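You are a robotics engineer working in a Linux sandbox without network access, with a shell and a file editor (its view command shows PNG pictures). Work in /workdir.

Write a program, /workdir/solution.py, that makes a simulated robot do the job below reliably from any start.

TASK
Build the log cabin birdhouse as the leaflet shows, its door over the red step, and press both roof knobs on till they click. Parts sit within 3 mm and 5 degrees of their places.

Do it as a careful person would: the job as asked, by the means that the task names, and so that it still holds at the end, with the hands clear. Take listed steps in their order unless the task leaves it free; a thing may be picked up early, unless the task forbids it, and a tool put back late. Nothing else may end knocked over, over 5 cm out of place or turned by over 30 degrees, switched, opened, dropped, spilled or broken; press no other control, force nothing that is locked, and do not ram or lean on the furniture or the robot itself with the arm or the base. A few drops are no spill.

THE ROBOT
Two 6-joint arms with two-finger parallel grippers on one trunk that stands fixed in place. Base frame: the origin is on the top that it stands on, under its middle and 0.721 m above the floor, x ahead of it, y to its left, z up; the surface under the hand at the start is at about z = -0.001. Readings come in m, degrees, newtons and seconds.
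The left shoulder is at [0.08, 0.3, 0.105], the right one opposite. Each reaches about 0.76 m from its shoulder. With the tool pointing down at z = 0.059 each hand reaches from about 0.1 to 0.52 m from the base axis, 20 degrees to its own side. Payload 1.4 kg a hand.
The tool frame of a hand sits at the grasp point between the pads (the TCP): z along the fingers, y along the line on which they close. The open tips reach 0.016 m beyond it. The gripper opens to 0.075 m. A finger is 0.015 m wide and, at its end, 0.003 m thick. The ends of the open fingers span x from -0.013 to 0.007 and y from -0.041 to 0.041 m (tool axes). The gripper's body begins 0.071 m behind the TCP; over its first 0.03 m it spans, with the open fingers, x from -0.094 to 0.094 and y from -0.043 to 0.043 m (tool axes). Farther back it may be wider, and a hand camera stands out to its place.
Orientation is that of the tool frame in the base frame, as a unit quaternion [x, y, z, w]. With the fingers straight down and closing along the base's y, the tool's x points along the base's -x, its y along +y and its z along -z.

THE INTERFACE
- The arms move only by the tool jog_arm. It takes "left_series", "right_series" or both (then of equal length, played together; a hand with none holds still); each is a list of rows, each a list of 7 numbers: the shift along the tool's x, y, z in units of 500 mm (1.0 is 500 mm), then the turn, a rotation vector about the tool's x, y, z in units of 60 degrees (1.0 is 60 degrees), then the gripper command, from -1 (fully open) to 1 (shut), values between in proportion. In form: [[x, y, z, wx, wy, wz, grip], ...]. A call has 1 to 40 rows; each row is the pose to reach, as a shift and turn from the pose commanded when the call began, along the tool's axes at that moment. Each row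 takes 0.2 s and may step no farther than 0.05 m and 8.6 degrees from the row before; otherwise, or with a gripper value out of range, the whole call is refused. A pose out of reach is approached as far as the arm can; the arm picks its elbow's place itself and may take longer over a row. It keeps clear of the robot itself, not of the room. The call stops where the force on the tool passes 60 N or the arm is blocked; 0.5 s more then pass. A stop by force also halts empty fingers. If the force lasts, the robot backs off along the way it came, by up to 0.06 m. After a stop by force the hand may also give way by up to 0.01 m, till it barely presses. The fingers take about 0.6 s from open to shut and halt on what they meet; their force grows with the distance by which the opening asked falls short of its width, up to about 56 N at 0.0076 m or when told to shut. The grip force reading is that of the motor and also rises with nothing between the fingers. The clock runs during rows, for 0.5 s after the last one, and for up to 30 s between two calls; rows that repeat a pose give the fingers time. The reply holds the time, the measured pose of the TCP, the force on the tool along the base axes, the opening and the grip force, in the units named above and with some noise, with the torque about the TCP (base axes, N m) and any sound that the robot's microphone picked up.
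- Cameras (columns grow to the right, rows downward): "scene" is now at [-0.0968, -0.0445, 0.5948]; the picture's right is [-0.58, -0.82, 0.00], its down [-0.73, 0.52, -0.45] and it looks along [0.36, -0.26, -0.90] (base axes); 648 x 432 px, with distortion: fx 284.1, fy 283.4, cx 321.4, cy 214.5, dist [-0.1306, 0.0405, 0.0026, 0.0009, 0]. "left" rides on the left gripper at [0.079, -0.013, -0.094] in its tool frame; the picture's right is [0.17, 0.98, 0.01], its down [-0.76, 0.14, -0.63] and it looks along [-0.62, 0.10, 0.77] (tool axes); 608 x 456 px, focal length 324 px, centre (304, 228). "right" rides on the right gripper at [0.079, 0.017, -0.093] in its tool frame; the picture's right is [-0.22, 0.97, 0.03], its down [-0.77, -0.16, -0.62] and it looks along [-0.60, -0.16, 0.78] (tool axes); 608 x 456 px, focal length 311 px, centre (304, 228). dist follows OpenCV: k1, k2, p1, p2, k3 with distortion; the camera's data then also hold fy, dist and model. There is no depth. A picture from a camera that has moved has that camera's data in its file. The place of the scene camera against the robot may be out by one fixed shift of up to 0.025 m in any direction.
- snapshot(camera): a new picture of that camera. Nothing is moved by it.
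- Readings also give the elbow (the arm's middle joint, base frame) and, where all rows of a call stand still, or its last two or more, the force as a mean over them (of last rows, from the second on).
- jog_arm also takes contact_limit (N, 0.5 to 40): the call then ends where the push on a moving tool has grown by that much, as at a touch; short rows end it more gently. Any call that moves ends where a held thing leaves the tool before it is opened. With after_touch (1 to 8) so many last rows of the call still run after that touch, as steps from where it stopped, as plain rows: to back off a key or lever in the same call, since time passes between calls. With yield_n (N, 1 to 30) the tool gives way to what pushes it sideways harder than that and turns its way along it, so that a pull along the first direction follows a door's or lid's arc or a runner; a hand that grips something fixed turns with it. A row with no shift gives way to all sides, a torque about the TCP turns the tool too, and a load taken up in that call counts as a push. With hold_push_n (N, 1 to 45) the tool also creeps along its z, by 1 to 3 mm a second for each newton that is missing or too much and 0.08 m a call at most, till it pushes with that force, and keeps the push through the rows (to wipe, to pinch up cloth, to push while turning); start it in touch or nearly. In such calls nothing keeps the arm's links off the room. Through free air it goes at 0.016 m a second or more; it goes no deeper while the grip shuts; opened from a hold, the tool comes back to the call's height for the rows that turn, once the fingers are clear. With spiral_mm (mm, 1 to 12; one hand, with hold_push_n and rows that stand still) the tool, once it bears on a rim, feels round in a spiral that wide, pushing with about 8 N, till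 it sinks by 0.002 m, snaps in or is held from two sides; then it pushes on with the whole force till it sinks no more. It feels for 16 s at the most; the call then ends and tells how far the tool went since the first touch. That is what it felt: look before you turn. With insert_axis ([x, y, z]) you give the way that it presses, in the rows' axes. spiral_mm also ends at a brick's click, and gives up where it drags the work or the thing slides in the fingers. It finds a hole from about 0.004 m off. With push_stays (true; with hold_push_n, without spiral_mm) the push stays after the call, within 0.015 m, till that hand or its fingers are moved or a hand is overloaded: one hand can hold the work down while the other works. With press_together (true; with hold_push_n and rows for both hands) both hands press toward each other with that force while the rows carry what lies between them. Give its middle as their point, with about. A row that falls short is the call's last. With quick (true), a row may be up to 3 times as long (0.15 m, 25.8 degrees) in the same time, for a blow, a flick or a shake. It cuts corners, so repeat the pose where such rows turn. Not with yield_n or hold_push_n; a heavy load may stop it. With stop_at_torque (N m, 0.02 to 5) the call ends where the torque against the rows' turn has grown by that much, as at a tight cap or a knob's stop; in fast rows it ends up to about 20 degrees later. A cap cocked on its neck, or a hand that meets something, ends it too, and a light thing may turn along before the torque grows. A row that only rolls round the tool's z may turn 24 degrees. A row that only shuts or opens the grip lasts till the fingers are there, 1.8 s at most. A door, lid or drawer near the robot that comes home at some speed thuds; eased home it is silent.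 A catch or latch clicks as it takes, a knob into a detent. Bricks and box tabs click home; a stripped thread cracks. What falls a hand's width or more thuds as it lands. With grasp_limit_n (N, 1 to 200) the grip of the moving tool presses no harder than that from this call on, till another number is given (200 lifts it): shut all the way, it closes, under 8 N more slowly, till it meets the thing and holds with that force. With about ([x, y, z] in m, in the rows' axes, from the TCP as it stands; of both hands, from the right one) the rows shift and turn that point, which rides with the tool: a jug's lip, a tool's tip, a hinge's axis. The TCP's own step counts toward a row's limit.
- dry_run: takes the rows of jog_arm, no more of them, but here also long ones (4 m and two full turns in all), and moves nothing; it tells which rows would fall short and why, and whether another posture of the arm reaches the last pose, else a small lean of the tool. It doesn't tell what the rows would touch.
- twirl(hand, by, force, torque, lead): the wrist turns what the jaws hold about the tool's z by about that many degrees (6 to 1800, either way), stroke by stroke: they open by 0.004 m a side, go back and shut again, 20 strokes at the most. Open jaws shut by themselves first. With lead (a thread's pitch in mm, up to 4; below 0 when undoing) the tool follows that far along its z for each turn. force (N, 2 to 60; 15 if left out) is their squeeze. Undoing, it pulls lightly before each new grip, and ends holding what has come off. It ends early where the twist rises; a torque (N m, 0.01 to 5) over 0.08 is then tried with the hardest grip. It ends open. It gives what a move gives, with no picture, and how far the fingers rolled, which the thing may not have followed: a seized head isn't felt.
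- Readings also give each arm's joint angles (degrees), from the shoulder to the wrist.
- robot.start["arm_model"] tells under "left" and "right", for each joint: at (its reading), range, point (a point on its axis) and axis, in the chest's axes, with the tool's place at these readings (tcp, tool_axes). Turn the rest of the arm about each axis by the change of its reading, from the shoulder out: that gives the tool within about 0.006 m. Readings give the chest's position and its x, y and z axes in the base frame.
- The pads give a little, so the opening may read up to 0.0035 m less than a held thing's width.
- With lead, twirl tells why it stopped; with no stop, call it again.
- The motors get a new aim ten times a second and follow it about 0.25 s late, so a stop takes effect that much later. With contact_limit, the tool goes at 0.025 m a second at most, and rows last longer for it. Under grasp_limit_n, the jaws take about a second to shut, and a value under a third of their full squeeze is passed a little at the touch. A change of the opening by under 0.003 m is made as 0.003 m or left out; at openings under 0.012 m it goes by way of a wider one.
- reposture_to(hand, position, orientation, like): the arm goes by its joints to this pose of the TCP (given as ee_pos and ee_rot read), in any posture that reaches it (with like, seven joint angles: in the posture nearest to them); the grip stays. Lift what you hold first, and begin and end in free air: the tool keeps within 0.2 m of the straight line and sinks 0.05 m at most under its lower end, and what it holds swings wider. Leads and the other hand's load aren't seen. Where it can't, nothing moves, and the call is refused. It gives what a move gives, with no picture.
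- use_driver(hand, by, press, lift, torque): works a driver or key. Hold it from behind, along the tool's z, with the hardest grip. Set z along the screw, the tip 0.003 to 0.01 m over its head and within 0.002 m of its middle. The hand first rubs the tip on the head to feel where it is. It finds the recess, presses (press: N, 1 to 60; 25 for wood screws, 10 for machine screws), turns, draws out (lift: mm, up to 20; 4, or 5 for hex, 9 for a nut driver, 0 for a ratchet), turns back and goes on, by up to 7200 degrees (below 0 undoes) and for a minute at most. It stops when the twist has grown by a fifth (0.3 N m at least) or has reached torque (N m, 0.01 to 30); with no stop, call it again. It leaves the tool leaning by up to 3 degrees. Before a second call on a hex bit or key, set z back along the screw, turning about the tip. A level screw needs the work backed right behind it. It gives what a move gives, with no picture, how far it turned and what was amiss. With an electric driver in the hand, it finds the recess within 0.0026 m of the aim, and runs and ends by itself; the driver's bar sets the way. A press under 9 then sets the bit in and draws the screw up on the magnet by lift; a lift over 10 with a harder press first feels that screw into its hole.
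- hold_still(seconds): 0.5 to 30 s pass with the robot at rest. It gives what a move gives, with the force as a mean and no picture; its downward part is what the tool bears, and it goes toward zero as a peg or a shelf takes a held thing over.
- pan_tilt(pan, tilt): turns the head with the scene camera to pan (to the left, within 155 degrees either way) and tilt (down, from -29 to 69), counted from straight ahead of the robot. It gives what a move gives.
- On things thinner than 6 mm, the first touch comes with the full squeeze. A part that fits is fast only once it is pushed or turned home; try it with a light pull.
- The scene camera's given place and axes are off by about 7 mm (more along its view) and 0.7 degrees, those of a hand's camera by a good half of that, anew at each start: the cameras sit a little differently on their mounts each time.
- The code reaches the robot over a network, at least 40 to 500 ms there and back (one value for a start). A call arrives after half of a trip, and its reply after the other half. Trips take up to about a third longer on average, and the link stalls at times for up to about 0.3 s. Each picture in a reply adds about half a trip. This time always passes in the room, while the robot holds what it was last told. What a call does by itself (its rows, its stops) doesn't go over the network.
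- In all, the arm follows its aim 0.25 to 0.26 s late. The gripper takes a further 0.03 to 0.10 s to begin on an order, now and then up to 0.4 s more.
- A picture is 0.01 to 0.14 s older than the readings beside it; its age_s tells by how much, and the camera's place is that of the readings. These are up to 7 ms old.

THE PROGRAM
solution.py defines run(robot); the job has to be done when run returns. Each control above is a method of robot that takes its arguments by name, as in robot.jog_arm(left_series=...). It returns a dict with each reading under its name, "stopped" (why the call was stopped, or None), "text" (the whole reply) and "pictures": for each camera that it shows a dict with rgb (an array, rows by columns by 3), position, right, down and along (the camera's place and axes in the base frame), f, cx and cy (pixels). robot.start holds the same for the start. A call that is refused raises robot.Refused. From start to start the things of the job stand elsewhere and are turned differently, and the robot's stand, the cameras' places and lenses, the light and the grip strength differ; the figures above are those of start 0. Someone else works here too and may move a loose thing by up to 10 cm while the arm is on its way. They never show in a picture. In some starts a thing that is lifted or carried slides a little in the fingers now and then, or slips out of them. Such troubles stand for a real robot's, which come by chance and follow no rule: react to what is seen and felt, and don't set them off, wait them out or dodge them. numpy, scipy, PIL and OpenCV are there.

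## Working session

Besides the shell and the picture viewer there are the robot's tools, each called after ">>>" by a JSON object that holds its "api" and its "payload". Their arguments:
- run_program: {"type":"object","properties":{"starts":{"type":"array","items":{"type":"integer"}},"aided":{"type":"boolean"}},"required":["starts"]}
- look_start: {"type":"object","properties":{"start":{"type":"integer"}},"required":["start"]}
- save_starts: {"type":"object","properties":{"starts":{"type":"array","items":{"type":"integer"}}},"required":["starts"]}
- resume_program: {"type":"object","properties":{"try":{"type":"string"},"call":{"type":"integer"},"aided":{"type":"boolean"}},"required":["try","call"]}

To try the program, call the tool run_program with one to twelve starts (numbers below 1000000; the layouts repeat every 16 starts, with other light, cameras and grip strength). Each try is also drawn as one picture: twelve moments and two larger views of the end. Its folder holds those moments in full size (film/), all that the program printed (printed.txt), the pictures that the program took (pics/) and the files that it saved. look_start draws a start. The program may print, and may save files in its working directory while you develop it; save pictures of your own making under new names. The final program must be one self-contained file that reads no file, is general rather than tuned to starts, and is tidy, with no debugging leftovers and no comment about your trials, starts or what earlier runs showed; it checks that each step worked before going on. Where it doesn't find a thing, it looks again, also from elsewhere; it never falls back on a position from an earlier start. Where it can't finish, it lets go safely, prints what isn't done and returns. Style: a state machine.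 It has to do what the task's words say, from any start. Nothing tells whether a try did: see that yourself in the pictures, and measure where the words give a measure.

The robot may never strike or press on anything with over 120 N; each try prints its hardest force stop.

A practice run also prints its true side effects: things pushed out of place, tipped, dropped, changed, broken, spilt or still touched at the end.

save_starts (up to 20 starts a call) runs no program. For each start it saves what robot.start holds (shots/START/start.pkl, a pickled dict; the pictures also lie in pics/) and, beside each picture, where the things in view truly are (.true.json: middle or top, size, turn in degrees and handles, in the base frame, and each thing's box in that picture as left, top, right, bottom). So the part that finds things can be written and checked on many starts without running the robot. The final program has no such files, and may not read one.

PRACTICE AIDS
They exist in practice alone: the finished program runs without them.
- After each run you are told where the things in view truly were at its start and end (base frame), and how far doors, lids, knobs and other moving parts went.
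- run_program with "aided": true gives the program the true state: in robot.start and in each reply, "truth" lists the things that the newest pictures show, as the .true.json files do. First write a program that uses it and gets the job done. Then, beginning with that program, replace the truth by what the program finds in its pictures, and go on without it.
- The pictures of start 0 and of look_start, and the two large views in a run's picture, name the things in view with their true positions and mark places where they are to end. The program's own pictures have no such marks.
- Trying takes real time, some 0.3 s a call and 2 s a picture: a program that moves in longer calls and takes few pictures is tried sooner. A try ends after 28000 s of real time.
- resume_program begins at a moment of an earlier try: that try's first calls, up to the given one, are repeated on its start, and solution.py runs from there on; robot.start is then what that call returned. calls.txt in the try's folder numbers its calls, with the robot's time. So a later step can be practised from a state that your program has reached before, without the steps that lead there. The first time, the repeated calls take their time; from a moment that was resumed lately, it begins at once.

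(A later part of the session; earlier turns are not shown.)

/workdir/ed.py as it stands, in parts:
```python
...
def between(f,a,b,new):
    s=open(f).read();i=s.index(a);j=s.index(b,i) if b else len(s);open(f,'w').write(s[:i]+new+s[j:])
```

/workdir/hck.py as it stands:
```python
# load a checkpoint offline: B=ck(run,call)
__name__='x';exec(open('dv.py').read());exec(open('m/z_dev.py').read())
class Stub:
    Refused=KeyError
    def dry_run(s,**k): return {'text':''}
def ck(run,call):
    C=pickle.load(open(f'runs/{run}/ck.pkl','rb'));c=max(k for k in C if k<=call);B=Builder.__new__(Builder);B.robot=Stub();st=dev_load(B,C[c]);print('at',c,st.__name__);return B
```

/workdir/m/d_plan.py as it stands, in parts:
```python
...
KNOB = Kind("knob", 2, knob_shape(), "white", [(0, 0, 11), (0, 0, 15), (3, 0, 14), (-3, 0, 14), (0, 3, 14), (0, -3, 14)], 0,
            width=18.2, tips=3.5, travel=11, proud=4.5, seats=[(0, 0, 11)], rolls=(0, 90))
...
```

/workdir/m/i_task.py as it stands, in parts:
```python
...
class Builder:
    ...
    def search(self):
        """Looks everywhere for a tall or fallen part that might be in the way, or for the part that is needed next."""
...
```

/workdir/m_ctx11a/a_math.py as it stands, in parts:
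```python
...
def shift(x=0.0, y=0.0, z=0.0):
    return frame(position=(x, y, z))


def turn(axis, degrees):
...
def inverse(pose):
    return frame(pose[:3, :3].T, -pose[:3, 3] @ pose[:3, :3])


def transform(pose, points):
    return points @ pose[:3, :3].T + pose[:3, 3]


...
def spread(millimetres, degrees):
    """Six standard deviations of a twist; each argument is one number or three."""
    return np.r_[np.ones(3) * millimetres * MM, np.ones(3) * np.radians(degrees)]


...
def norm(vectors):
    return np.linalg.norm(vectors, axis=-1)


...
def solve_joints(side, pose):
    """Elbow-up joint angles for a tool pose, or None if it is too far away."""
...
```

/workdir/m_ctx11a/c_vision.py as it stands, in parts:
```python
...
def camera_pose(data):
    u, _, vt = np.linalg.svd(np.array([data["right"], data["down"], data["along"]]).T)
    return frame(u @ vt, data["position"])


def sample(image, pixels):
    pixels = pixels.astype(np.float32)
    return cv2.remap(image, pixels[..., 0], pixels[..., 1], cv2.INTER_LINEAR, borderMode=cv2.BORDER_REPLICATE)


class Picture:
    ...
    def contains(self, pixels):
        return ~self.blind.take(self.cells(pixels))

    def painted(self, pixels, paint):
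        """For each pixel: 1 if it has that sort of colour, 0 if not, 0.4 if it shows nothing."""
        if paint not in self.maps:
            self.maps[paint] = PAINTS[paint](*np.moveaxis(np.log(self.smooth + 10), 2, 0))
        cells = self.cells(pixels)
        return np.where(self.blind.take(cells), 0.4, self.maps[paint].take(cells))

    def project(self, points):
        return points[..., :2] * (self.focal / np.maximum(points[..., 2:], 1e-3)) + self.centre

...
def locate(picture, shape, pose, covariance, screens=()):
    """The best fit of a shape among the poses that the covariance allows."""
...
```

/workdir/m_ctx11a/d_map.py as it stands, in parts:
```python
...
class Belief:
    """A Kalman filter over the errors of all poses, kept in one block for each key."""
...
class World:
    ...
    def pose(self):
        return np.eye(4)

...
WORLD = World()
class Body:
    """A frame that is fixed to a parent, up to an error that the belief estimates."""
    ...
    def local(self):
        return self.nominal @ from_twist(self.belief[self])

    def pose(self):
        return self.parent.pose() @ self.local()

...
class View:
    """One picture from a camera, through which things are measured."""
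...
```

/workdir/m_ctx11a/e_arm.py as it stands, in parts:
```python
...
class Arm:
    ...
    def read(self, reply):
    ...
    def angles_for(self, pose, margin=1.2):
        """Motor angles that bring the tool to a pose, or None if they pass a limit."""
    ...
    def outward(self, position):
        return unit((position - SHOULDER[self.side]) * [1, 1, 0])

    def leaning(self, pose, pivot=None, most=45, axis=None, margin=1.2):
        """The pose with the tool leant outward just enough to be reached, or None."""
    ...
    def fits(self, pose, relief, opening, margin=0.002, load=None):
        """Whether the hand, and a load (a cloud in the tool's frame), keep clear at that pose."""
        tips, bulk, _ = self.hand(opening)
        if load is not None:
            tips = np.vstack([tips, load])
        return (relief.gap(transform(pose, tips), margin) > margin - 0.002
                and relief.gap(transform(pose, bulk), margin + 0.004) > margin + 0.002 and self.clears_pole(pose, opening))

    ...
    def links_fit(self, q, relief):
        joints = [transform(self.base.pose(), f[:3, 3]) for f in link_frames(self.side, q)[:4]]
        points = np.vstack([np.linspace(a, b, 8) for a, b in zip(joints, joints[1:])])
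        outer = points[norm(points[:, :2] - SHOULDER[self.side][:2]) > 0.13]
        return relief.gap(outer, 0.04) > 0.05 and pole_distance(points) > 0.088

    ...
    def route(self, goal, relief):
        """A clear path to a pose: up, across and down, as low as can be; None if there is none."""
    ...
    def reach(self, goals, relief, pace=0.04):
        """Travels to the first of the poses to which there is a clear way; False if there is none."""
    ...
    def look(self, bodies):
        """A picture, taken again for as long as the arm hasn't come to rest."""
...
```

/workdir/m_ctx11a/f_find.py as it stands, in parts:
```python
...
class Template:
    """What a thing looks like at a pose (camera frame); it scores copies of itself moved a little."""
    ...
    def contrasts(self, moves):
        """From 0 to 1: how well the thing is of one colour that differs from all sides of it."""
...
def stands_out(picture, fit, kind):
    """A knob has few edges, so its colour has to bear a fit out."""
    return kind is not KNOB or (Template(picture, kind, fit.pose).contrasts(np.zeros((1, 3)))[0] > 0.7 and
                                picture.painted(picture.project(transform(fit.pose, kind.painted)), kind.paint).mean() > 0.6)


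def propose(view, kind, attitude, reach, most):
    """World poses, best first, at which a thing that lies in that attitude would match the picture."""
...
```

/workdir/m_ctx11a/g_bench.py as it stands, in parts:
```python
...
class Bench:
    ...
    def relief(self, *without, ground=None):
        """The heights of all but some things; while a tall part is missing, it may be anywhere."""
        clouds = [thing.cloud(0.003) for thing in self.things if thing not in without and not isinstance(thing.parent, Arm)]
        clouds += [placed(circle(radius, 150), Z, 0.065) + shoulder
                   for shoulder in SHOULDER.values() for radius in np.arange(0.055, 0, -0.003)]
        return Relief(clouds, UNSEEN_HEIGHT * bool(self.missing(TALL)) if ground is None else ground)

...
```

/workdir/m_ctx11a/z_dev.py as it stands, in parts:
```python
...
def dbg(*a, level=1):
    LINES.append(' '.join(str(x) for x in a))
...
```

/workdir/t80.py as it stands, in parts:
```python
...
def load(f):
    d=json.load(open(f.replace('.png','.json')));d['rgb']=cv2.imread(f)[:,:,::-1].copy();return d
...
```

```bash
cd /workdir && cat m/g_bench.py
```

```text
# -------------------------------------------------------------------------------- the bench

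BALL = np.vstack([placed(circle(1, 8), axis, 0) for axis in (X, Y, Z)])
TRAY_FLOOR, UNSEEN_HEIGHT = 0.006, 0.104


def joined(bodies):
    """One shape of several bodies, in the frame of the first."""
    whole, back = Shape(), inverse(bodies[0].pose())
    for body in bodies:
        whole.include(body.kind.shape, back @ body.pose())
    return whole


def lying(kind, pose):
    """A first pose and its errors for a thing that lies on the table or on a tray."""
    ground, level, tilt = {FLOOR: (0, 0.1, 0.05), LEAFLET: (0, 4, 2), ROOF: (0.005, 4, 2),
                           KNOB: (0.003, 3, 0.5)}.get(kind, (TRAY_FLOOR, 2, 0.7))
    return shift(z=ground + kind.rest) @ flattened(pose), spread([40, 40, level], [tilt, tilt, 8])


def landed(kind, pose):
    """The same for a part that has fallen: a small one most likely rests on one of its faces."""
    yaw, pitch, roll = Rotation.from_matrix(pose[:3, :3]).as_euler("ZYX", degrees=True)
    if kind in TALL:
        return pose, spread([40, 40, 8], 8)
    roll = np.sign(roll) * min(kind.rolls, key=lambda face: abs(face - abs(roll)))
    rotation = turn(Z, yaw) @ turn(Y, pitch * (kind in LOGS)) @ turn(X, roll)
    return shift(*pose[:3, 3]) @ rotation, spread(10, [2, 6, 6] if roll or kind in LOGS else 1)


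class Bench:
    """The robot and all that is known about the things on the table."""

    def __init__(self, robot):
        self.robot, self.belief = robot, Belief()
        self.base = Body(self.belief, WORLD, shift(z=0.005), spread([0, 0, 4], [0.15, 0.15, 0]))
        self.right, self.left = self.arms = [Arm(robot, side, self.base) for side in ("right", "left")]
        head = Body(self.belief, self.base, np.eye(4), spread(11, 0))
        self.eye = Body(self.belief, head, np.eye(4), spread(6, 0.6))
        self.things, self.hints, self.upset = [], [], set()

    # What is known

    @property
    def house(self):
        return next(iter(self.loose(FLOOR)), None)

    @property
    def mounted(self):
        """The parts of the house, from the bottom up."""
        return sorted((thing for thing in self.things if isinstance(thing.parent, Thing)), key=lambda part: part.nominal[2, 3])

    def loose(self, *kinds):
        return [thing for thing in self.things if thing.parent is WORLD and thing.kind in kinds]

    def missing(self, kinds):
        return [kind for kind in kinds if sum(thing.kind is kind for thing in self.things) < kind.count]

    def forget(self, thing):
        """Strikes a thing off and notes where to look for it; after a fall it may have been knocked over."""
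        dbg('   forget', name_of(thing))  #dev
        self.things.remove(thing)
        self.hints.append((1.0, thing.kind, thing.pose()))
        if self.upset:
            self.upset.add(thing.kind)

    def jostle(self, share=1.0):
        """Allows for a touch: the house may have slid on the table, and each part on those below it."""
        self.house.loosen(share * spread([0.4, 0.4, 0], [0, 0, 0.25]))
        parts, play = self.mounted, share * spread([0.22, 0.22, 0], [0, 0, 0.12])
        for first in range(len(parts)):
            self.belief.loosen_together({part: adjoint(inverse(part.local())) * play for part in parts[first:]})

    def relief(self, *without, ground=None):
        """The heights of all but some things; while a tall part is missing, it may be anywhere."""
        clouds = [thing.cloud(0.003) for thing in self.things if thing not in without and not isinstance(thing.parent, Arm)]
        clouds += [placed(circle(radius, 150), Z, 0.065) + shoulder
                   for shoulder in SHOULDER.values() for radius in np.arange(0.055, 0, -0.003)]
        return Relief(clouds, UNSEEN_HEIGHT * bool(self.missing(TALL)) if ground is None else ground)

    def strays(self):
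        """The fallen parts that have toppled or lie on other things, from the top down."""
        strays = []
        for part in self.loose(*PARTS):
            if part.fallen:
                points = part.cloud(0.005)
                under = self.relief(part, ground=0).under(points)
                if lean(part.pose()) > 10 or np.mean((under > 0.008) & (under < points[:, 2] + 0.003)) > 0.03:
                    strays.append(part)
        return sorted(strays, key=lambda part: -part.cloud(0.005)[:, 2].min())

    # Taking pictures

    def mask_robot(self, view, looking=None):
        back = inverse(view.camera.pose()) @ self.base.pose()
        view.picture.cover(transform(back, (POLE[:, None] + 0.025 * BALL).reshape(-1, 3)))
        for arm in self.arms:
            frames = link_frames(arm.side, arm.q)
            joints = [SHOULDER[arm.side] * [1, 1, 0.3], *(link[:3, 3] for link in frames[:4]),
                      transform(frames[4], np.array([-0.03, 0, -0.04]))]
            for a, b in list(zip(joints, joints[1:]))[:1 if arm is looking else None]:
                view.picture.cover(transform(back, (np.linspace(a, b, 5)[:, None] + 0.045 * BALL).reshape(-1, 3)))
        return view

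    def look(self, arm):
        """A picture of an arm's camera."""
        return self.mask_robot(arm.look(self.things), arm)

    def overview(self, *pan_tilt):
        """A picture of the scene camera, after turning the head if angles are given."""
        if pan_tilt:
            self.robot.pan_tilt(pan=pan_tilt[0], tilt=pan_tilt[1])
            self.eye.loosen(spread(1, 0.3))
        data = self.robot.snapshot(camera="scene")["pictures"]["scene"]
        self.eye.nominal = camera_pose(data)
        return self.mask_robot(View(data, self.eye, self.things))

    # Reading pictures

    def measure_house(self, view):
        whole = [self.house] + self.mounted
        if len(whole) == 1:
            return view.measure(self.house)
        fit = view.measure(self.house, joined(whole), view.screens(whole), spread(1.5, 1))
        if fit:
            view.measure(self.house, floor=spread(0.3, 0.25))
        return fit

    def confirm(self, view, part):
        """Measures a loose part from near by; forgets it if it isn't there or lies otherwise."""
        fit = view.find(part)
        if not (fit and fit.is_clear()):
            part.loosen(spread([12, 9, 1], [1, 1, 5]))
            farther = view.find(part)
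            fit = farther if farther and farther.is_clear() else fit
        if fit and self.likelier(view, fit, part.kind, view.screens([part]))[0] is fit:
            view.accept(part, fit)
            return True
        self.forget(part)
        return False

    def likelier(self, view, fit, kind, screens=()):
        """A fit and its kind, or those of the other kind of log or of a rolled one, if they suit the picture better."""
        if kind not in LOGS:
            return fit, kind
        guesses = [(LOGS[kind is LONG_LOG], fit.pose, spread([9, 2, 2.5], 1))]
        for roll in (45, 90, 135) if self.upset else ():
            twins = [fit.pose @ turn(X, roll), fit.pose @ turn(X, roll - 180)]
            guesses.append((kind, max(twins, key=lambda pose: view.picture.up @ pose[:3, 2]), spread(1, [3, 1, 1])))
        fits = [(fit, kind)] + [(locate(view.picture, other.shape, pose, np.diag(sigmas ** 2), screens), other)
                                for other, pose, sigmas in guesses]
        dbg('     rivals', [(k.name, round(f.score * 100), round(f.match * 100)) for f, k in fits])  #dev
        return max(fits, key=lambda pair: pair[0].score + pair[0].match)

    def register(self, view, skip=None):
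        """Measures the known things in a view, and forgets those that it clearly shows to be gone."""
        kinds = PARTS if view.hand else (FLOOR, ROOF, GABLE, KNOB)
        near = [thing for thing in self.loose(*kinds) if thing is not skip and view.distance(thing) < (0.5 if view.hand else 1)]
        shares = {thing: view.outline(thing).share for thing in near}
        shown = sorted((thing for thing in near if shares[thing] > 0.3), key=lambda thing: kinds.index(thing.kind))
        if len(shown) > 1 and np.sqrt(np.trace(self.belief.predict(shown[0], view.camera)[1][:3, :3])) > 0.012:
            whole = shown + self.mounted * (self.house in shown)
            view.measure(shown[0], joined(whole), view.screens(whole), spread(3, 1))
        for thing in shown:
            fit = self.measure_house(view) if thing is self.house else view.measure(thing)
            if fit and thing.kind is GABLE:
                self.mark_door(view, thing, fit)
            elif not fit and shares[thing] > 0.75 and view.distance(thing) < 0.36 and thing is not self.house:
                self.forget(thing)

    def mark_door(self, view, gable, fit):
        """Notes how clearly a door's rim shows on a gable, if one of its faces is in sight."""
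        eye = inverse(fit.pose)[:3, 3] - [0, 0, 0.03]
        rim = Outline(view.picture, DOOR, fit.pose, [(GABLE.shape, fit.pose)] + view.screens([gable]))
        if len(rim) > 20 and (abs(eye[1]) - 0.01) / norm(eye) ** 2 > 1:
            offsets, strengths = view.picture.edges_across(rim.pixels, rim.normals, 3)
            gable.door_marks.append((strengths ** 2 / (strengths ** 2 + 0.04 ** 2) * np.exp(-offsets ** 2 / 3)).max(1).mean())
            dbg('   door mark', name_of(gable), round(gable.door_marks[-1], 2))  #dev

    def sightings(self, view, kind):
        """Fits, with their kind, of upright things to what is not yet known in a view."""
        picture, back, blind = view.picture, inverse(view.camera.pose()), view.picture.blind
        view.cover_hand()
        for thing in self.things:
            for hull in thing.kind.shape.hulls if thing.cloud(0.01)[:, 2].max() > kind.height - 0.005 else ():
                picture.cover(transform(back @ thing.pose(), hull.points))
        most, least = (12, 0.1) if kind is LEAFLET else (kind.count + 2, 0.35)
        poses = propose(view, kind, shift(z=0.004 + kind.rest), 0.4 if view.hand else 0.9, most)
        fits = [locate(picture, kind.shape, back @ pose, np.diag(spread([5, 4, 3], [1, 1, 2.5]) ** 2)) for pose in poses]
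        picture.blind = blind
        dbg('     sightings', kind.name, [(round(f.merit * 100), *((view.camera.pose() @ f.pose)[:2, 3] * 1000).astype(int).tolist()) for f in fits if f.merit > .3])  #dev
        return [(fit, kind) for fit in fits if fit.is_likely(least) and stands_out(picture, fit, kind)]

    def fallen_sightings(self, view, kind):
        """The same for parts that may lie in any way, and on top of others."""
        picture, back, blind, hand = view.picture, inverse(view.camera.pose()), view.picture.blind, view.hand_screen()
        view.cover_hand()
        for thing in self.things:
            picture.cover_edges(view.outline(thing).pixels)
        top = max(part.cloud(0.01)[:, 2].max() for part in [self.house] + self.mounted if part.kind in (FLOOR, *LOGS))
        poses = [back @ pose for ground, roll in itertools.product(np.arange(0.008, top + 0.01, 0.028), kind.rolls)
                 for pose in propose(view, kind, shift(z=ground) @ kind.attitude(roll), 0.32, 3)]
        explained, picture.blind = picture.blind, blind
        found, relief = [], self.relief(ground=0)
        for pose in poses:
            ray = np.r_[inverse(pose)[:3, 3] * 0.045, 0, 0, 0]
            covariance = np.diag(spread(3, [12, 4, 4]) ** 2) + np.outer(ray, ray)
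            fit = locate(picture, kind.shape, pose, covariance, hand)
            if fit.merit > 0.3:
                found.append(self.likelier(view, locate(picture, kind.shape, fit.pose, 0.4 * covariance, hand), kind, hand))
        dbg('     fallen', kind.name, sorted([(round(f.score * 100), round(f.match * 100), round(f.merit * 100), *((view.camera.pose() @ f.pose)[:3, 3] * 1000).astype(int).tolist(), round(lean(view.camera.pose() @ f.pose))) for f, k in found])[::-1][:4])  #dev

        def plausible(fit, kind):
            points = transform(view.camera.pose() @ fit.pose, kind.shape.cloud(0.005))
            return (fit.is_likely(0.35) and fit.score > 0.68 and stands_out(picture, fit, kind)
                    and points[:, 2].min() > -0.01 and relief.gap(points, 0) < 0.016
                    and explained.take(picture.cells(fit.outline.pixels)).mean() < 0.6)

        return [sighting for sighting in found if plausible(*sighting)]

    def find_leaflet(self, view):
        """Maps the leaflet's stand, which faces the working arm, so that the arms keep clear of it."""
        shoulder = transform(inverse(view.camera.pose()), SHOULDER["right"])
        fits = [fit for fit, _ in self.sightings(view, LEAFLET)
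                if fit.score > 0.65 and fit.merit > 0.1 and transform(inverse(fit.pose), shoulder)[0] > 0.03]
        if fits:
            self.add(view, max(fits, key=lambda fit: fit.score + fit.merit / 2), LEAFLET)

    def add(self, view, fit, kind, fallen=False):
        thing = Thing(self.belief, kind, *(landed if fallen else lying)(kind, view.camera.pose() @ fit.pose))
        thing.fallen = fallen
        self.things.append(thing)
        view.accept(thing, fit)
        dbg('   FOUND', name_of(thing), round(fit.merit, 2), 'z %.1f' % (thing.position()[2] * 1000 - kind.rest * 1000), 'lean %.0f' % lean(thing.pose()))  #dev

    def discover(self, view, sure=0.5):
        """Adds the missing things that a view clearly shows, and notes hints of those that it may show."""
        for rivals in [[FLOOR], [ROOF], [GABLE], LOGS, [KNOB]] if view.hand else [[FLOOR], [ROOF], [GABLE], [KNOB]]:
            fallen = bool(self.upset & set(self.missing(rivals)) and view.hand and self.house)
            if fallen:
                found = [sighting for kind in self.missing(rivals) for sighting in self.fallen_sightings(view, kind)]
            else:
                found = [sighting for kind in rivals if self.missing(rivals) for sighting in self.sightings(view, kind)]
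            claimed = []
            found.sort(key=lambda pair: -pair[0].merit - fallen * pair[0].score - 0.06 * len(self.missing([pair[1]])))
            for fit, kind in found:
                pose = view.camera.pose() @ fit.pose
                if self.taken(kind, pose, claimed):
                    continue
                claimed.append(transform(pose, kind.shape.cloud(0.003)))
                doubt = max(0, norm(fit.pose[:3, 3]) - 0.3) if kind in (*LOGS, KNOB) else 0
                if not (fit.is_clear(1.3) and fit.merit > 0.35 if fallen else fit.merit > sure + doubt):
                    self.hints.append((fit.merit, kind, pose))
                    continue
                if len(self.missing(rivals)) > 1:
                    fit, kind = self.likelier(view, fit, kind)
                if self.missing([kind]):
                    self.add(view, fit, kind, fallen)

    def taken(self, kind, pose, claimed=()):
        """Whether a thing at that pose would lie within something else or behind the leaflet."""
        points = transform(pose, kind.shape.cloud(0.005))
        relief = Relief([np.zeros((1, 3)), *claimed, *(thing.cloud(0.003) for thing in self.things)], 0)
        return (np.mean(relief.under(points) > np.maximum(points[:, 2], 0.008)) > (0.3 if self.upset else 0.15)
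                or any((inverse(leaflet.pose()) @ pose)[0, 3] < -0.03 for leaflet in self.loose(LEAFLET)))

    def next_hint(self, kinds):
        """The likeliest place where a missing thing of those kinds may be; None if none is left."""
        self.hints.sort(key=lambda hint: hint[0])
        for hint in self.hints[::-1]:
            _, kind, pose = hint
            if kind in self.missing(kinds) and not self.taken(kind, pose):
                self.hints = [other for other in self.hints if norm((other[2] - pose)[:3, 3]) > 0.03]
                return pose[:3, 3]
        return None
```

```bash
cd /workdir && sed -n 1052,1125p runs/033_start136/dbg.txt | grep -v "settle\|SAID\|pushed\|eased\|knob \[\]" | cut -c1-150 | head -40; grep -n snapshot runs/033_start136/calls.txt | sed -n 108,170p | awk '{print $1,$2,$3,$4}' | paste - - - - - - | cut -c1-220; ls runs/033_start136/pics | grep png | sed -n 120,130p; cat t80.py
```

```text
   MOVING [-0.2 -0.1 -1. ]
     sightings knob [(75, -71, -77)]
     sightings knob [(73, -73, -76)]
     sightings knob [(34, 536, 335)]
     sightings knob [(38, 523, 279), (39, 527, 261)]
     sightings knob [(36, 384, 190)]
     sightings knob [(43, 149, -901)]
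     sightings knob [(39, 387, 179), (43, 389, 159), (30, 382, 207)]
     fit 153 floor@242,-238 n=1415 sc=0.74 m=0.61 [ 2.3 -0.6 -0.8  0.2  0.1  0.5] sd [2.  2.4 2.3 0.3 0.3 0.4]
     fit 153 floor@242,-237 n=289 sc=0.74 m=0.54 [-0.8 -0.8 -0.5  0.7  0.2  0.5] sd [1.2 1.3 1.2 0.3 0.2 0.3]
     fit 154 floor@242,-237 n=676 sc=0.72 m=0.55 [-0.4 -1.5 -1.1 -0.   0.1  0.3] sd [1.1 1.4 1.4 0.2 0.3 0.3]
     fit 154 floor@242,-237 n=250 sc=0.79 m=0.65 [ 0.8  1.3  0.7  0.1 -0.1  0.5] sd [0.9 1.  1.1 0.2 0.2 0.2]
     sightings knob [(35, 433, 29)]
!! SETBACK a knob can't be found
== recover knob 2 t=988 call 778
== choose knob 2 t=990 call 779
== search knob 2 t=990 call 779
     fit 163 floor@242,-237 n=1196 sc=0.73 m=0.56 [-4.9 -2.3  1.9 -0.1  0.4 -0.4] sd [4.  4.1 2.9 0.4 0.4 0.4]
     fit 163 floor@242,-237 n=243 sc=0.78 m=0.63 [-1.1  0.6 -0.1 -0.  -0.2  0.2] sd [1.4 1.4 1.4 0.2 0.2 0.3]
     sightings knob [(56, -76, -73), (32, 496, -652), (32, 374, 216)]
   hint [-77.  -73.9   3.9]
     fit 164 floor@242,-238 n=1198 sc=0.74 m=0.61 [ 3.4 -3.7 -0.2 -0.2 -0.5 -0.3] sd [4.3 3.7 3.  0.4 0.4 0.4]
     fit 164 floor@242,-238 n=229 sc=0.78 m=0.56 [ 0.2  0.1 -0.2 -0.  -0.1 -0.1] sd [1.4 1.4 1.5 0.2 0.3 0.3]
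     sightings knob [(56, -77, -74), (40, -412, 7), (30, -438, -18)]
   hint [-77.4 -74.5   3.7]
     fallen knob [(71, 46, 38, 369, -67, 53, 94), (68, 43, 32, 23, 23, 6, 88)]
     fallen knob [(66, 46, 33, 344, -185, 105, 2), (64, 40, 32, 306, 30, 93, 7), (60, 39, 33, 388, -183, 70, 2)]
     fallen knob [(75, 50, 41, 252, -234, 16, 101), (73, 52, 42, 237, -239, 30, 1), (72, 54, 44, 237, -239, 29, 1), (71, 49, 40, 397, -86, 16, 13)]
     fallen knob [(77, 53, 45, 443, -143, 93, 5), (71, 43, 32, 428, -392, 22, 91), (71, 37, 30, 371, -373, 62, 107), (69, 42, 30, 401, -390, 49, 87)]
     fallen knob [(71, 45, 39, 436, -385, -2, 10), (66, 45, 35, 453, -402, -2, 78), (66, 41, 35, 385, -387, 47, 84), (66, 41, 33, 356, -382, 77, 94)]
     fallen knob [(82, 55, 44, -209, -606, 86, 97), (80, 63, 58, -210, -597, 91, 85), (76, 58, 49, -170, -581, 103, 9), (76, 53, 41, -98, -507, 36, 71
   hint [ 436.2 -385.1   -2.5]
     fallen knob [(79, 60, 45, 579, -251, 83, 2), (79, 56, 49, 621, -236, 54, 4), (79, 55, 41, 550, -262, 94, 4), (75, 50, 40, 587, -248, 70, 2)]
     fallen knob [(65, 44, 35, 98, -653, 80, 94), (65, 39, 30, 76, -474, 33, 93), (61, 40, 27, 123, -681, 57, 79)]
     fallen knob [(79, 63, 53, 323, -347, 97, 75), (78, 57, 42, 312, -342, 99, 79), (77, 61, 44, 292, -363, 101, 3), (75, 58, 51, 310, -343, 90, 2)]
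     fallen knob [(64, 42, 29, 409, -488, 48, 95)]
     fit 177 floor@242,-238 n=678 sc=0.75 m=0.60 [ 1.3  0.3 -0.6 -0.1 -0.   0. ] sd [1.1 1.3 1.  0.3 0.3 0.3]
     fit 177 floor@242,-237 n=228 sc=0.77 m=0.50 [-0.4 -0.1  0.2 -0.1  0.1  0.2] sd [0.9 1.  0.8 0.2 0.2 0.3]
595:595 796.5 s snapshot	603:603 808.0 s snapshot	610:610 819.0 s snapshot	614:614 826.5 s snapshot	617:617 829.7 s snapshot	618:618 829.9 s snapshot
621:621 832.4 s snapshot	624:624 834.7 s snapshot	627:627 837.5 s snapshot	630:630 839.9 s snapshot	633:633 842.2 s snapshot	636:636 844.6 s snapshot
639:639 847.0 s snapshot	642:642 850.6 s snapshot	645:645 853.0 s snapshot	648:648 855.3 s snapshot	651:651 857.8 s snapshot	654:654 860.6 s snapshot
657:657 863.2 s snapshot	660:660 866.6 s snapshot	661:661 866.7 s snapshot	664:664 869.5 s snapshot	669:669 882.0 s snapshot	672:672 884.5 s snapshot
675:675 886.9 s snapshot	678:678 889.3 s snapshot	681:681 891.7 s snapshot	684:684 895.4 s snapshot	687:687 897.9 s snapshot	690:690 900.5 s snapshot
693:693 903.0 s snapshot	696:696 905.7 s snapshot	701:701 915.3 s snapshot	704:704 917.7 s snapshot	707:707 920.1 s snapshot	710:710 922.5 s snapshot
713:713 925.0 s snapshot	716:716 927.5 s snapshot	719:719 929.8 s snapshot	722:722 932.4 s snapshot	725:725 936.1 s snapshot	728:728 938.4 s snapshot
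731:731 940.8 s snapshot	734:734 943.2 s snapshot	737:737 945.6 s snapshot	740:740 948.0 s snapshot	743:743 950.4 s snapshot	746:746 952.7 s snapshot
751:751 963.8 s snapshot	754:754 966.7 s snapshot	757:757 969.6 s snapshot	760:760 972.0 s snapshot	763:763 974.4 s snapshot	766:766 978.0 s snapshot
769:769 980.4 s snapshot	772:772 983.0 s snapshot	775:775 985.4 s snapshot	778:778 987.8 s snapshot	785:785 1000.9 s snapshot	789:789 1008.6 s snapshot
792:792 1012.0 s snapshot	795:795 1018.1 s snapshot	798:798 1023.2 s snapshot			
670_right.png
673_right.png
676_right.png
679_right.png
682_right.png
685_right.png
688_right.png
691_right.png
694_right.png
697_right.png
700_right.png
import sys,json,cv2,numpy as np,glob,importlib.util,time
np.set_printoptions(precision=2,suppress=True,linewidth=200)
src=''.join(open(f).read() for f in sorted(glob.glob('m/[a-y]_*.py')))
src=''.join(l for l in src.splitlines(True) if not l.rstrip().endswith('#dev'))
exec(src)
def load(f):
    d=json.load(open(f.replace('.png','.json')));d['rgb']=cv2.imread(f)[:,:,::-1].copy();return d
if __name__=='__main__':
  for f in sys.argv[1:]:
    d=load(f);b=Belief();cam=Body(b,WORLD,shift(z=0.005)@camera_pose(d),spread(1,1));v=View(d,cam,[])
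    hand='scene' not in f
    t=time.time();poses=propose(v,FLOOR,shift(z=0.004),0.4 if hand else 0.9,8);back=inverse(cam.pose())
    print(f[-13:],'red share',v.picture.maps['red'].mean().round(2),round(time.time()-t,1))
    for p in poses:
        fit=locate(v.picture,FLOOR.shape,back@p,np.diag(spread([5,4,3],[1,1,2.5])**2))
        print('  ',p[:2,3]*1000,round(heading(p)),round(fit.score,2),round(fit.match,2),round(fit.merit,2),fit.count)
```

```bash
cd /workdir && cat > t93.py <<'EOF'
from t80 import *
ims=[]
for f in sorted(glob.glob('runs/033_start136/pics/*.png')):
    n=int(f.split('/')[-1].split('_')[0])
    if n<610 and n>40: continue
    d=load(f);b=Belief();cam=Body(b,WORLD,shift(z=0.005)@camera_pose(d),spread(1,1));v=View(d,cam,[]);back=inverse(cam.pose())
    p=back@shift(-0.074,-0.076,0.004);px=v.picture.project(p[:3,3])
    if p[2,3]<0.05 or not v.picture.contains(px): continue
    for q in propose(v,KNOB,shift(z=0.004),0.9 if 'scene' in f else .4,4):
        if norm(q[:2,3]-[-.074,-.076])<0.04:
            fit=locate(v.picture,KNOB.shape,back@q,np.diag(spread([5,4,3],[1,1,2.5])**2));pic=v.picture
            pp=pic.project(transform(fit.pose,KNOB.painted))
            print(f[-14:],norm(p[:3,3]).round(2),round(fit.merit,2),Template(pic,KNOB,fit.pose).contrasts(np.zeros((1,3))),pic.painted(pp,'white').mean().round(2),sample(pic.smooth,pp[None]).mean(1))
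            x,y=pp[0].astype(int);ims.append(cv2.resize(np.pad(pic.rgb,((40,40),(40,40),(0,0)))[y:y+80,x:x+80],(160,160)))
cv2.imwrite('v/t.png',np.hstack(ims[:12])[:,:,::-1])
EOF
python t93.py; grep -n "FOUND knob" -B2 runs/033_start136/dbg.txt | tail -3 | cut -c1-200
```

```text
/000_scene.png 0.6 0.42 [0.99] 1.0 [[254.54 254.25 253.02]]
/012_scene.png 0.59 0.56 [0.99] 1.0 [[254.15 254.22 253.32]]
/018_scene.png 0.6 0.58 [0.99] 1.0 [[254.51 253.53 252.09]]
/662_scene.png 0.6 0.57 [0.99] 1.0 [[254.01 252.94 251.53]]
/666_scene.png 0.59 0.55 [0.99] 1.0 [[254.39 254.38 253.84]]
/712_right.png 0.42 0.75 [0.58] 1.0 [[159.64 151.17 125.16]]
/713_right.png 0.42 0.75 [0.58] 1.0 [[174.4  165.35 137.09]]
/716_right.png 0.37 0.7 [0.62] 1.0 [[187.74 179.91 150.91]]
/716_right.png 0.37 0.69 [0.61] 1.0 [[187.8  179.93 150.9 ]]
s/722_left.png 0.41 0.61 [0.78] 1.0 [[227.22 218.5  194.3 ]]
s/805_left.png 0.34 0.17 [0.23] 0.33 [[84.32 79.95 75.62]]
s/805_left.png 0.34 0.17 [0.32] 0.17 [[59.5  53.22 50.39]]
s/833_left.png 0.41 0.11 [0.43] 1.0 [[202.81 169.74 149.23]]
/840_scene.png 0.6 0.57 [0.99] 1.0 [[254.67 254.3  253.39]]
/844_scene.png 0.59 0.55 [0.99] 1.0 [[254.51 253.78 253.67]]
/893_right.png 0.43 0.75 [0.49] 1.0 [[184.77 175.89 146.62]]
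/893_right.png 0.43 0.17 [0.31] 0.0 [[191.56 131.94 103.32]]
/896_right.png 0.38 0.71 [0.58] 1.0 [[182.59 174.65 146.01]]
/896_right.png 0.38 0.12 [0.28] 0.0 [[193.57 139.4  110.92]]
/901_right.png 0.18 0.58 [0.81] 1.0 [[129.16 114.62  89.17]]
1175-   forget knob@325,51
1176-     fallen knob [(80, 73, 66, 333, 59, 2, 77), (79, 76, 70, 324, 50, 5, 2), (79, 76, 70, 324, 49, 7, 2), (79, 67, 59, 330, 56, 7, 72)]
1177:   FOUND knob@324,50 0.7 z 5.7 lean 1
```

View /workdir/v/t.png

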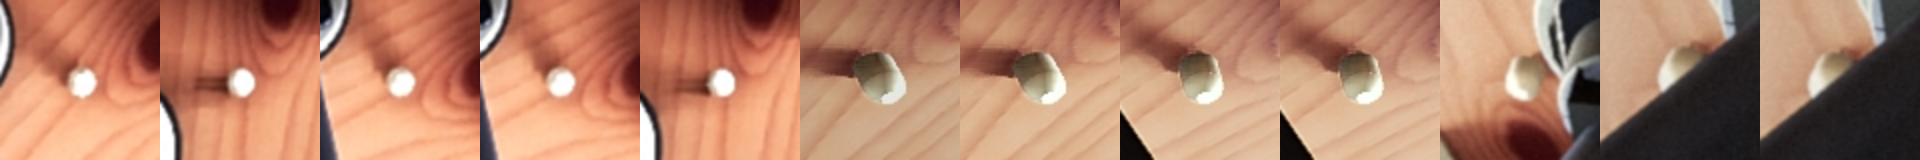

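```bash
cd /workdir && sed -n 1028,1038p runs/033_start136/dbg.txt | cut -c1-150; sed -n 1140,1180p runs/033_start136/dbg.txt | grep -v "settle\|SAID\|pushed\|eased\|knob \[\]" | cut -c1-150;  cat > t94.py <<'EOF'
exec(open('hck.py').read())
B=ck('033_start136',606);b=B.bench;rel=b.relief();point=np.array([-.077,-.074,.004])
for arm in b.arms:
  x,y,_=-arm.outward(point);az=np.degrees(np.arctan2(y,x))
  for dist in (0.18,0.25,0.30,0.36):
    out=[]
    for off in (0,20,-20,40,-40,70,-70,100,-100,140,-140,180):
        aim=transform(arm.camera.local(),np.array([0,-0.28,0.96]));aim=arm.camera.local()[:3,3]+(aim-arm.camera.local()[:3,3])*dist
        p=arm.leaning(shift(*point)@turn(Z,az+off)@turn(X,180)@shift(*-aim),point,margin=3)
        out.append('-' if p is None else 'F' if not arm.fits(p,rel,0.002) else 'L' if not arm.links_fit(arm.angles_for(p),rel) else 'ok' if arm.route(p,rel) else 'R')
    print(arm.side,dist,out)
EOF
python t94.py
```

```text
== search knob 2 t=814 call 606
     fit 109 floor@242,-237 n=1191 sc=0.73 m=0.56 [-1.3 -1.  -1.  -0.1  0.2 -0.1] sd [3.7 3.6 2.4 0.3 0.3 0.5]
     fit 109 floor@242,-237 n=249 sc=0.75 m=0.52 [-0.1  0.7 -0.   0.   0.2  0.1] sd [1.4 1.4 1.3 0.2 0.2 0.5]
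     sightings knob [(57, -77, -74), (33, 372, 220), (31, 429, -380)]
   hint [-77.5 -74.6   4.1]
     fit 110 floor@242,-237 n=1201 sc=0.72 m=0.57 [ 5.7 -4.8 -1.3 -0.3 -0.5 -0.1] sd [4.5 3.9 3.  0.4 0.4 0.4]
     fit 110 floor@242,-237 n=230 sc=0.74 m=0.52 [ 0.2  0.3 -0.1  0.1  0.  -0.1] sd [1.4 1.4 1.5 0.2 0.2 0.4]
     sightings knob [(52, -77, -73), (38, -478, -491)]
   hint [-77.1 -73.7   3.8]
   MOVING [-0.9 -0.3 -0.2]
     sightings knob [(30, 402, 55)]
   at pick [ 0.8  0.5 -1.9 -0.3  0.1  0.9]
   width 0.0162
== carry knob 2 t=1140 call 854
   late [-0.2 -1.   0.3  1.8 -0.2  0. ] [-62.7  38.1  81.9  84.4 116.7 -37.7]
     fit 183 knob@101,-621 n=31 sc=0.46 m=0.34 [-1.  -0.2 -0.1  1.2 -0.6  0. ] sd [1.2 1.6 1.9 2.1 1.  0.5]
     fit 183 knob@101,-621 n=40 sc=0.50 m=0.40 [  1.8  -2.7  -1.5 -12.1   1.4   0.7] sd [1.3 5.5 5.6 9.2 2.3 2.4]
== set_down knob 2 t=1154 call 859
== find_fallen knob 2 t=1165 call 866
   forget knob@111,-619
   late [-0.  -0.2  0.3  2.1  1.  -0.1] [-79.2  14.2  78.8  82.7  88.3   5.5]
     fallen knob [(86, 86, 78, 103, -617, 23, 86), (85, 83, 75, 103, -617, 23, 86), (85, 81, 73, 103, -617, 22, 86), (71, 48, 36, 122, -616, 27, 89)]
   FOUND knob@103,-617 0.78 z 23.7 lean 88
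== choose knob 2 t=1171 call 871
   plan right knob@103,-617 6.02 0 [-0.   9.3 14.5] 55 Rescue tool 33 att 12 [325.1  51.2   6.1]
== approach knob 2 t=1171 call 871
     fit 185 knob@103,-617 n=57 sc=0.85 m=0.79 [ 1.   0.3 -0.2  0.1  0.6  0. ] sd [1.8 3.3 1.2 1.3 1.6 5.9]
   moved [-0.1  0.7  0.6]
== grasp knob 2 t=1185 call 875
   at pick [ 0.1  0.  -0.1 -0.  -0.3  0.1]
   width 0.0162
== carry knob 2 t=1193 call 882
     fit 186 knob@317,36 n=25 sc=0.86 m=0.67 [-0.  -1.  -1.2 -0.6 -0.1 -0. ] sd [1.2 1.6 1.9 2.1 1.  0.5]
== set_down knob 2 t=1204 call 886
== find_fallen knob 2 t=1212 call 891
   forget knob@325,51
     fallen knob [(80, 73, 66, 333, 59, 2, 77), (79, 76, 70, 324, 50, 5, 2), (79, 76, 70, 324, 49, 7, 2), (79, 67, 59, 330, 56, 7, 72)]
   FOUND knob@324,50 0.7 z 5.7 lean 1
== choose knob 2 t=1216 call 895
   plan right knob@324,50 1.44 240 [ 4.1  0.  20.1] 14 Plan tool 14 att 0 False
== approach knob 2 t=1216 call 895
at 606 choose
right 0.18 ['F', 'F', 'F', 'F', 'F', 'F', 'F', 'F', 'F', '-', '-', '-']
right 0.25 ['F', 'F', 'F', 'F', 'F', 'F', 'F', 'F', 'F', '-', '-', '-']
right 0.3 ['F', 'F', 'F', 'F', 'F', 'F', 'F', 'F', 'F', '-', '-', '-']
right 0.36 ['ok', 'ok', 'ok', 'ok', 'ok', 'ok', 'ok', 'ok', 'ok', '-', '-', '-']
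left 0.18 ['F', 'F', 'F', 'F', 'F', 'F', 'F', 'F', 'F', '-', '-', '-']
left 0.25 ['F', 'F', 'F', 'F', 'F', 'F', 'F', 'F', 'F', '-', '-', '-']
left 0.3 ['F', 'F', 'F', 'F', 'F', 'F', 'F', 'F', 'F', '-', '-', '-']
left 0.36 ['F', 'F', 'F', 'F', 'F', 'F', 'F', 'F', 'F', '-', '-', '-']
```

```bash
cd /workdir && python - <<'EOF'
from ed import *
between('m/i_task.py','''        aim = transform(arm.camera.local(), np.array([0, -0.28, 0.96]))''','''        return self.bench.look(arm) if arm.reach(poses''',
'''        aims = [transform(arm.camera.local(), np.array([0, -0.28, 0.96]) * (distance + more)) for more in (0, 0.05, 0.11)]
        poses = (arm.leaning(shift(*point) @ turn(Z, azimuth + off) @ turn(X, 180) @ shift(*-aim), point, margin=3)
                 for some in (aims[:2], aims[2:]) for off in (0, 20, -20, 40, -40, 70, -70, 100, -100, 140, -140) for aim in some)
''')
between('m/f_find.py','''def stands_out''','''def propose''','''def stands_out(picture, fit, kind):
    """A knob has few edges, so its colour has to bear a fit out."""
    if kind is not KNOB:
        return True
    distinct = fit.merit > 0.64 or Template(picture, kind, fit.pose).contrasts(np.zeros((1, 3)))[0] > 0.7
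    return distinct and picture.painted(picture.project(transform(fit.pose, kind.painted)), kind.paint).mean() > 0.6


''')
EOF
grep -h -B3 -A6 "SHORT" runs/02[5-8]_*/dbg.txt runs/033*/dbg.txt | grep "SHORT\|late\|^==" | cut -c1-160 | head -40; grep -h "sightings knob\|fallen knob" runs/02[5-8]_*/dbg.txt runs/033*/dbg.txt | wc -l
```

```text
== search short log 6 t=508 call 401
   late [-0.6  0.4 -1.3  4.1 -0.3 -0.5] [52.  47.6 33.  80.  90.   4. ]
   SHORT [-0.4  1.2 -2.5  4.3 -0.2 -0.1]
== recover short log 6 t=516 call 405
== choose short log 6 t=518 call 407
== search short log 6 t=518 call 407
   late [-0.1 -0.  -0.7  3.3  0.2  0. ] [48.6 41.9 42.9 81.  89.4  3.6]
== approach long log 1 t=122 call 55
   late [ 1.6 -3.  -6.2  8.3  4.7  1.2] [-49.3  10.5 116.1  48.2  85.1 -35.5]
   SHORT [ 1.6 -3.6 -5.9  8.3  4.6  1.1]
== recover long log 1 t=137 call 59
== choose long log 1 t=140 call 61
== approach long log 1 t=140 call 61
461
```

```bash
cd /workdir && f=$(grep -l "SHORT \[ 1.6" runs/0*/dbg.txt); echo $f; for g in $f; do grep -B6 -A14 "SHORT \[ 1.6" $g | cut -c1-330; done; grep -h "fell short" runs/029*/printed.txt
```

```text
runs/033_start143/dbg.txt
   FOUND knob@284,66 0.54 z 5.9 lean 0
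== choose long log 1 t=122 call 55
   plan right long log@236,-514 0.98 0 [2.  0.  9.3] 0 Plan tool 0 att 0 False
== approach long log 1 t=122 call 55
   SAID right hand out of reach, approached as far as the arm can: row 1 (row 1: the arm can't take that pose from this posture; short by 0.0 m and 5.0 degrees) []
   late [ 1.6 -3.  -6.2  8.3  4.7  1.2] [-49.3  10.5 116.1  48.2  85.1 -35.5]
   SHORT [ 1.6 -3.6 -5.9  8.3  4.6  1.1]
!! SETBACK the arm fell short
== recover long log 1 t=137 call 59
== choose long log 1 t=140 call 61
   plan right long log@202,-727 1.07 0 [2.  0.  9.3] 0 Plan tool 0 att 0 False
== approach long log 1 t=140 call 61
     fit 17 long log@202,-727 n=229 sc=0.82 m=0.68 [ 2.2  1.1 -0.2  0.7 -0.4 -0.4] sd [1.1 1.1 1.1 0.7 0.4 0.4]
     rivals [('long log', 82, 68), ('short log', 71, 41)]
     fit 17 long log@226,-576 n=85 sc=0.80 m=0.67 [-0.3  0.3 -0.2  0.1 -0.2 -0.1] sd [0.6 0.5 1.  0.6 0.3 0.2]
     fit 17 long log@206,-668 n=187 sc=0.84 m=0.75 [ 0.1  0.2 -0.2 -0.4  0.1 -0. ] sd [0.3 0.4 0.6 0.6 0.3 0.3]
     fit 17 long log@186,-769 n=155 sc=0.85 m=0.69 [ 0.3  0.2 -0.1 -0.1 -0.2 -0. ] sd [0.4 0.5 0.8 0.7 0.4 0.3]
     fit 17 long log@229,-619 n=198 sc=0.85 m=0.79 [ 0.2  0.3  0.3 -0.  -0.1  0.1] sd [0.4 0.4 0.9 0.7 0.5 0.3]
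   moved [-0.7  0.3  0.3]
== grasp long log 1 t=145 call 65
     settle [-1.5  1.1 -3.1] [ 0.3  0.5 -0.1 -0.2  0.3  0.4]
grasp: the arm fell short
carry: the arm fell short
survey: the arm fell short
recover: the arm fell short
```

```bash
cd /workdir && sed -n 50,62p runs/033_start143/calls.txt | cut -c1-260; grep -l "fell short" runs/029*/printed.txt;  cat runs/029_start143/printed.txt | head; grep -h "out of reach, approached" runs/02[5-8]*/dbg.txt runs/033*/dbg.txt | cut -c1-220 | sort | uniq -c | sort -rn | head -8; grep -n -B12 "choose long log 1 t=122" runs/033_start143/dbg.txt | cut -c1-200
```

```text
50 112.6 s jog_arm
51 112.9 s snapshot
52 117.7 s dry_run
53 120.1 s jog_arm
54 121.7 s jog_arm
55 122.0 s snapshot
56 129.5 s jog_arm
57 129.9 s dry_run
58 135.2 s jog_arm
59 136.8 s jog_arm
60 137.8 s reposture_to
61 139.6 s jog_arm
62 142.2 s jog_arm
runs/029_start135/printed.txt
runs/029_start136/printed.txt
runs/029_start143/printed.txt
survey: the arm fell short
recover: the arm fell short
The birdhouse is built and both knobs have clicked.
      1    SAID right hand out of reach, approached as far as the arm can: row 1 (row 1: the arm can't take that pose from this posture; short by 0.0 m and 5.0 degrees) []
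100-     sightings knob [(76, 173, -123)]
101-   FOUND knob@173,-123 0.76 z 4.4 lean 0
102-   hint [308.9  71.9   4.1]
103-   late [ 0.5  0.5  0.3  3.9 -0.1  0.7] [54.6 45.8 37.3 80.7 89.5 -1.3]
104-     fit 16 short log@384,68 n=241 sc=0.83 m=0.74 [-7.3 -0.7 -0.8 -0.2 -0.5 -0.3] sd [1.6 2.  2.1 0.7 0.6 0.7]
105-   surprise short log@384,68 [-7.3 -0.7 -0.8 -0.2 -0.5 -0.3]
106-     fit 16 short log@365,-22 n=145 sc=0.80 m=0.55 [-5.2 -1.6  1.1  0.2  0.7 -0.5] sd [1.4 1.1 1.3 0.7 0.5 0.4]
107-     sightings long log [(44, 388, 19)]
108-     sightings short log [(64, 375, 22), (36, 375, 24)]
109-   FOUND short log@375,22 0.64 z 4.4 lean 1
110-     sightings knob [(54, 284, 66), (31, 275, 359)]
111-   FOUND knob@284,66 0.54 z 5.9 lean 0
112:== choose long log 1 t=122 call 55
```

```bash
cd /workdir && grep -n "JOINT_LOW =\|JOINT_HIGH =\|JOINT_LOW, JOINT_HIGH" m/a_math.py; python - <<'EOF'
import glob,re,numpy as np
np.set_printoptions(precision=1,suppress=True,linewidth=200)
R=[]
for f in glob.glob('runs/02[0-8]_*/dbg.txt')+glob.glob('runs/033*/dbg.txt'):
    for l in open(f):
        if l.startswith('   late'):
            a=re.findall(r'\[(.*?)\]',l)
            if len(a)==2: R.append([*map(float,a[0].split()),*map(float,a[1].split()),int(re.search(r'start(\d+)',f)[1])])
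R=np.array(R);print(len(R));R=R[np.argsort(-abs(R[:,:6]).max(1))];print(R[:24][:,[1,2,3,4,7,8,9,10,11,12]])
EOF
```

```text
93:JOINT_LOW = np.array([-148, -88, 2, -88, 2, -118.0])
94:JOINT_HIGH = np.array([173, 118, 175, 88, 178, 118.0])
295
[[  -3.    -6.2    8.3    4.7   10.5  116.1   48.2   85.1  -35.5  143. ]
 [  -0.1    0.3    6.    -0.2   47.5   28.2   80.6   90.     3.4   79. ]
 [  -1.9    4.3   -2.1    0.1   58.7   29.9   72.8  112.    59.    77. ]
 [  -0.2    4.3   -0.4    0.    59.2   30.4   57.5   94.1   49.3   77. ]
 [   0.3   -0.     4.2   -0.1   46.2   38.1   80.7   89.8    3.1   79. ]
 [   0.4   -1.3    4.1   -0.3   47.6   33.    80.    90.     4.   127. ]
 [   0.5    0.3    3.9   -0.1   45.8   37.3   80.7   89.5   -1.3  143. ]
 [  -1.6    3.7   -1.4    0.1   57.3   33.4   59.8   95.    50.5  109. ]
 [  -1.     3.7   -1.9   -0.3   61.3   23.3   83.9   76.6  110.7   97. ]
 [  -1.7    3.5   -2.1    0.1   59.6   31.5   76.2   97.6   40.5   99. ]
 [   1.1   -0.9    3.5    0.5   49.3   30.4   79.4   89.4    3.3   79. ]
 [  -1.8    3.4   -2.4    0.    56.4   38.1   69.    63.8  -51.    78. ]
 [  -0.    -0.7    3.3    0.2   41.9   42.9   81.    89.4    3.6  127. ]
 [   0.6   -0.9    3.3   -0.    46.1   37.7   80.8   89.6    0.9   95. ]
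 [   1.    -3.3    1.     0.1   59.4   31.6   73.4  106.    50.4  101. ]
 [  -1.5    3.3   -1.9   -0.2   59.9   28.6   80.3   93.5    4.1  139. ]
 [   1.7   -3.2    1.7   -0.    54.3   39.3   76.5   83.8  -52.8  109. ]
 [   0.5    0.2    3.2    0.1   46.5   32.    80.    89.2    1.6  111. ]
 [   0.6   -1.3    3.1    0.1   42.3   42.8   80.8   89.4    0.9  111. ]
 [   1.3   -3.     1.9   -0.1   53.1   40.3   69.7  105.    52.3   77. ]
 [   2.2   -3.     2.1   -0.2   46.6   51.8   76.1   90.9   24.1  135. ]
 [   1.3   -2.9    2.1   -0.3   58.1   32.7   75.9   98.    40.7  115. ]
 [   0.1    0.7   -0.4    0.1   23.6   91.8   41.9   96.1 -113.9  106. ]
 [  -0.8    2.9   -2.    -0.2   52.6   38.4   83.    90.1  -54.6  125. ]]
```

```bash
cd /workdir && cat > t95.py <<'EOF'
from t80 import *
import pickle,re
Q=[]
for d in glob.glob('runs/02[5-9]_*')+glob.glob('runs/033_*'):
    fs=sorted(glob.glob(d+'/pics/*_right.json'))
    if not fs or not glob.glob(d+'/ck.pkl'): continue
    Q+=[(d,fs)]
exec(open('hck.py').read())
import io,contextlib
R=[]
for d,fs in Q:
    try:
        with contextlib.redirect_stdout(io.StringIO()): B=ck(d[5:],200)
    except Exception as e: continue
    m=B.bench.right.mount
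    for f in fs:
        q=solve_joints('right',camera_pose(json.load(open(f)))@inverse(m))
        if q is not None: R.append(q)
R=np.array(R);np.save('v/q.npy',R);print(len(R))
for lo,hi in ((0,3),(3,6),(6,10),(10,20),(20,40),(40,120)):
    print(lo,hi,[ (int(m.sum()),R[m,3].max(initial=0).round(1).item()) for a,b in ((0,40),(40,46),(46,52),(52,60),(60,80),(80,180)) for m in [(abs(R[:,5])>=lo)&(abs(R[:,5])<hi)&(R[:,2]>=a)&(R[:,2]<b)]])
m=(abs(R[:,5])<8)&(R[:,2]<52)&(R[:,3]>79);print(R[m].round(0)[:40].astype(int).tolist())
EOF
python t95.py
```

```text
3587
0 3 [(19, 84.7), (20, 85.9), (3, 84.5), (9, 84.7), (112, 86.6), (528, 87.5)]
3 6 [(7, 84.9), (11, 84.9), (6, 83.8), (10, 84.5), (49, 86.6), (288, 87.0)]
6 10 [(0, 0.0), (2, 74.5), (0, 0.0), (0, 0.0), (10, 85.6), (284, 87.1)]
10 20 [(0, 0.0), (0, 0.0), (0, 0.0), (1, 75.2), (25, 86.0), (308, 87.5)]
20 40 [(0, 0.0), (8, 83.1), (35, 86.7), (29, 86.5), (56, 87.0), (298, 87.0)]
40 120 [(33, 86.1), (57, 85.4), (25, 84.6), (20, 85.1), (79, 86.8), (1255, 87.5)]
[[-46, 41, 44, 84, 90, 2], [-32, 50, 35, 81, 86, 2], [68, 49, 39, 84, 86, 2], [68, 49, 39, 84, 86, 2], [-103, 40, 50, 84, 90, 0], [-105, 44, 40, 85, 89, 0], [-45, 43, 41, 80, 89, 4], [73, 41, 48, 84, 88, 4], [69, 43, 46, 82, 88, 5], [-52, 43, 43, 83, 91, 5], [-56, 52, 29, 85, 91, 5], [61, 41, 48, 84, 90, 4], [-106, 42, 38, 83, 89, -2], [54, 46, 39, 84, 90, 2], [-42, 44, 40, 82, 91, 2], [57, 42, 43, 81, 89, 1], [49, 46, 33, 80, 89, 2], [-57, 41, 45, 83, 93, 1], [-57, 41, 45, 83, 93, 1], [-58, 41, 39, 84, 90, 6], [69, 46, 33, 84, 89, 5], [-43, 41, 45, 83, 93, 0], [14, 45, 39, 81, 93, 1], [-48, 43, 41, 81, 93, 1], [-79, 43, 45, 84, 92, 0], [17, 42, 46, 86, 92, 1], [64, 40, 49, 84, 88, 1], [49, 43, 43, 85, 89, 2], [-48, 41, 44, 85, 91, 3], [60, 44, 40, 84, 90, 3], [35, 42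, 43, 84, 90, 2], [-46, 39, 46, 85, 90, 1], [-57, 41, 42, 84, 89, 1], [66, 40, 46, 84, 88, 0], [-57, 40, 43, 84, 90, 1], [-67, 47, 33, 80, 88, -1], [48, 51, 29, 82, 88, -2], [32, 46, 36, 80, 88, -2], [32, 45, 37, 80, 87, -2], [49, 45, 37, 81, 87, -1]]
```

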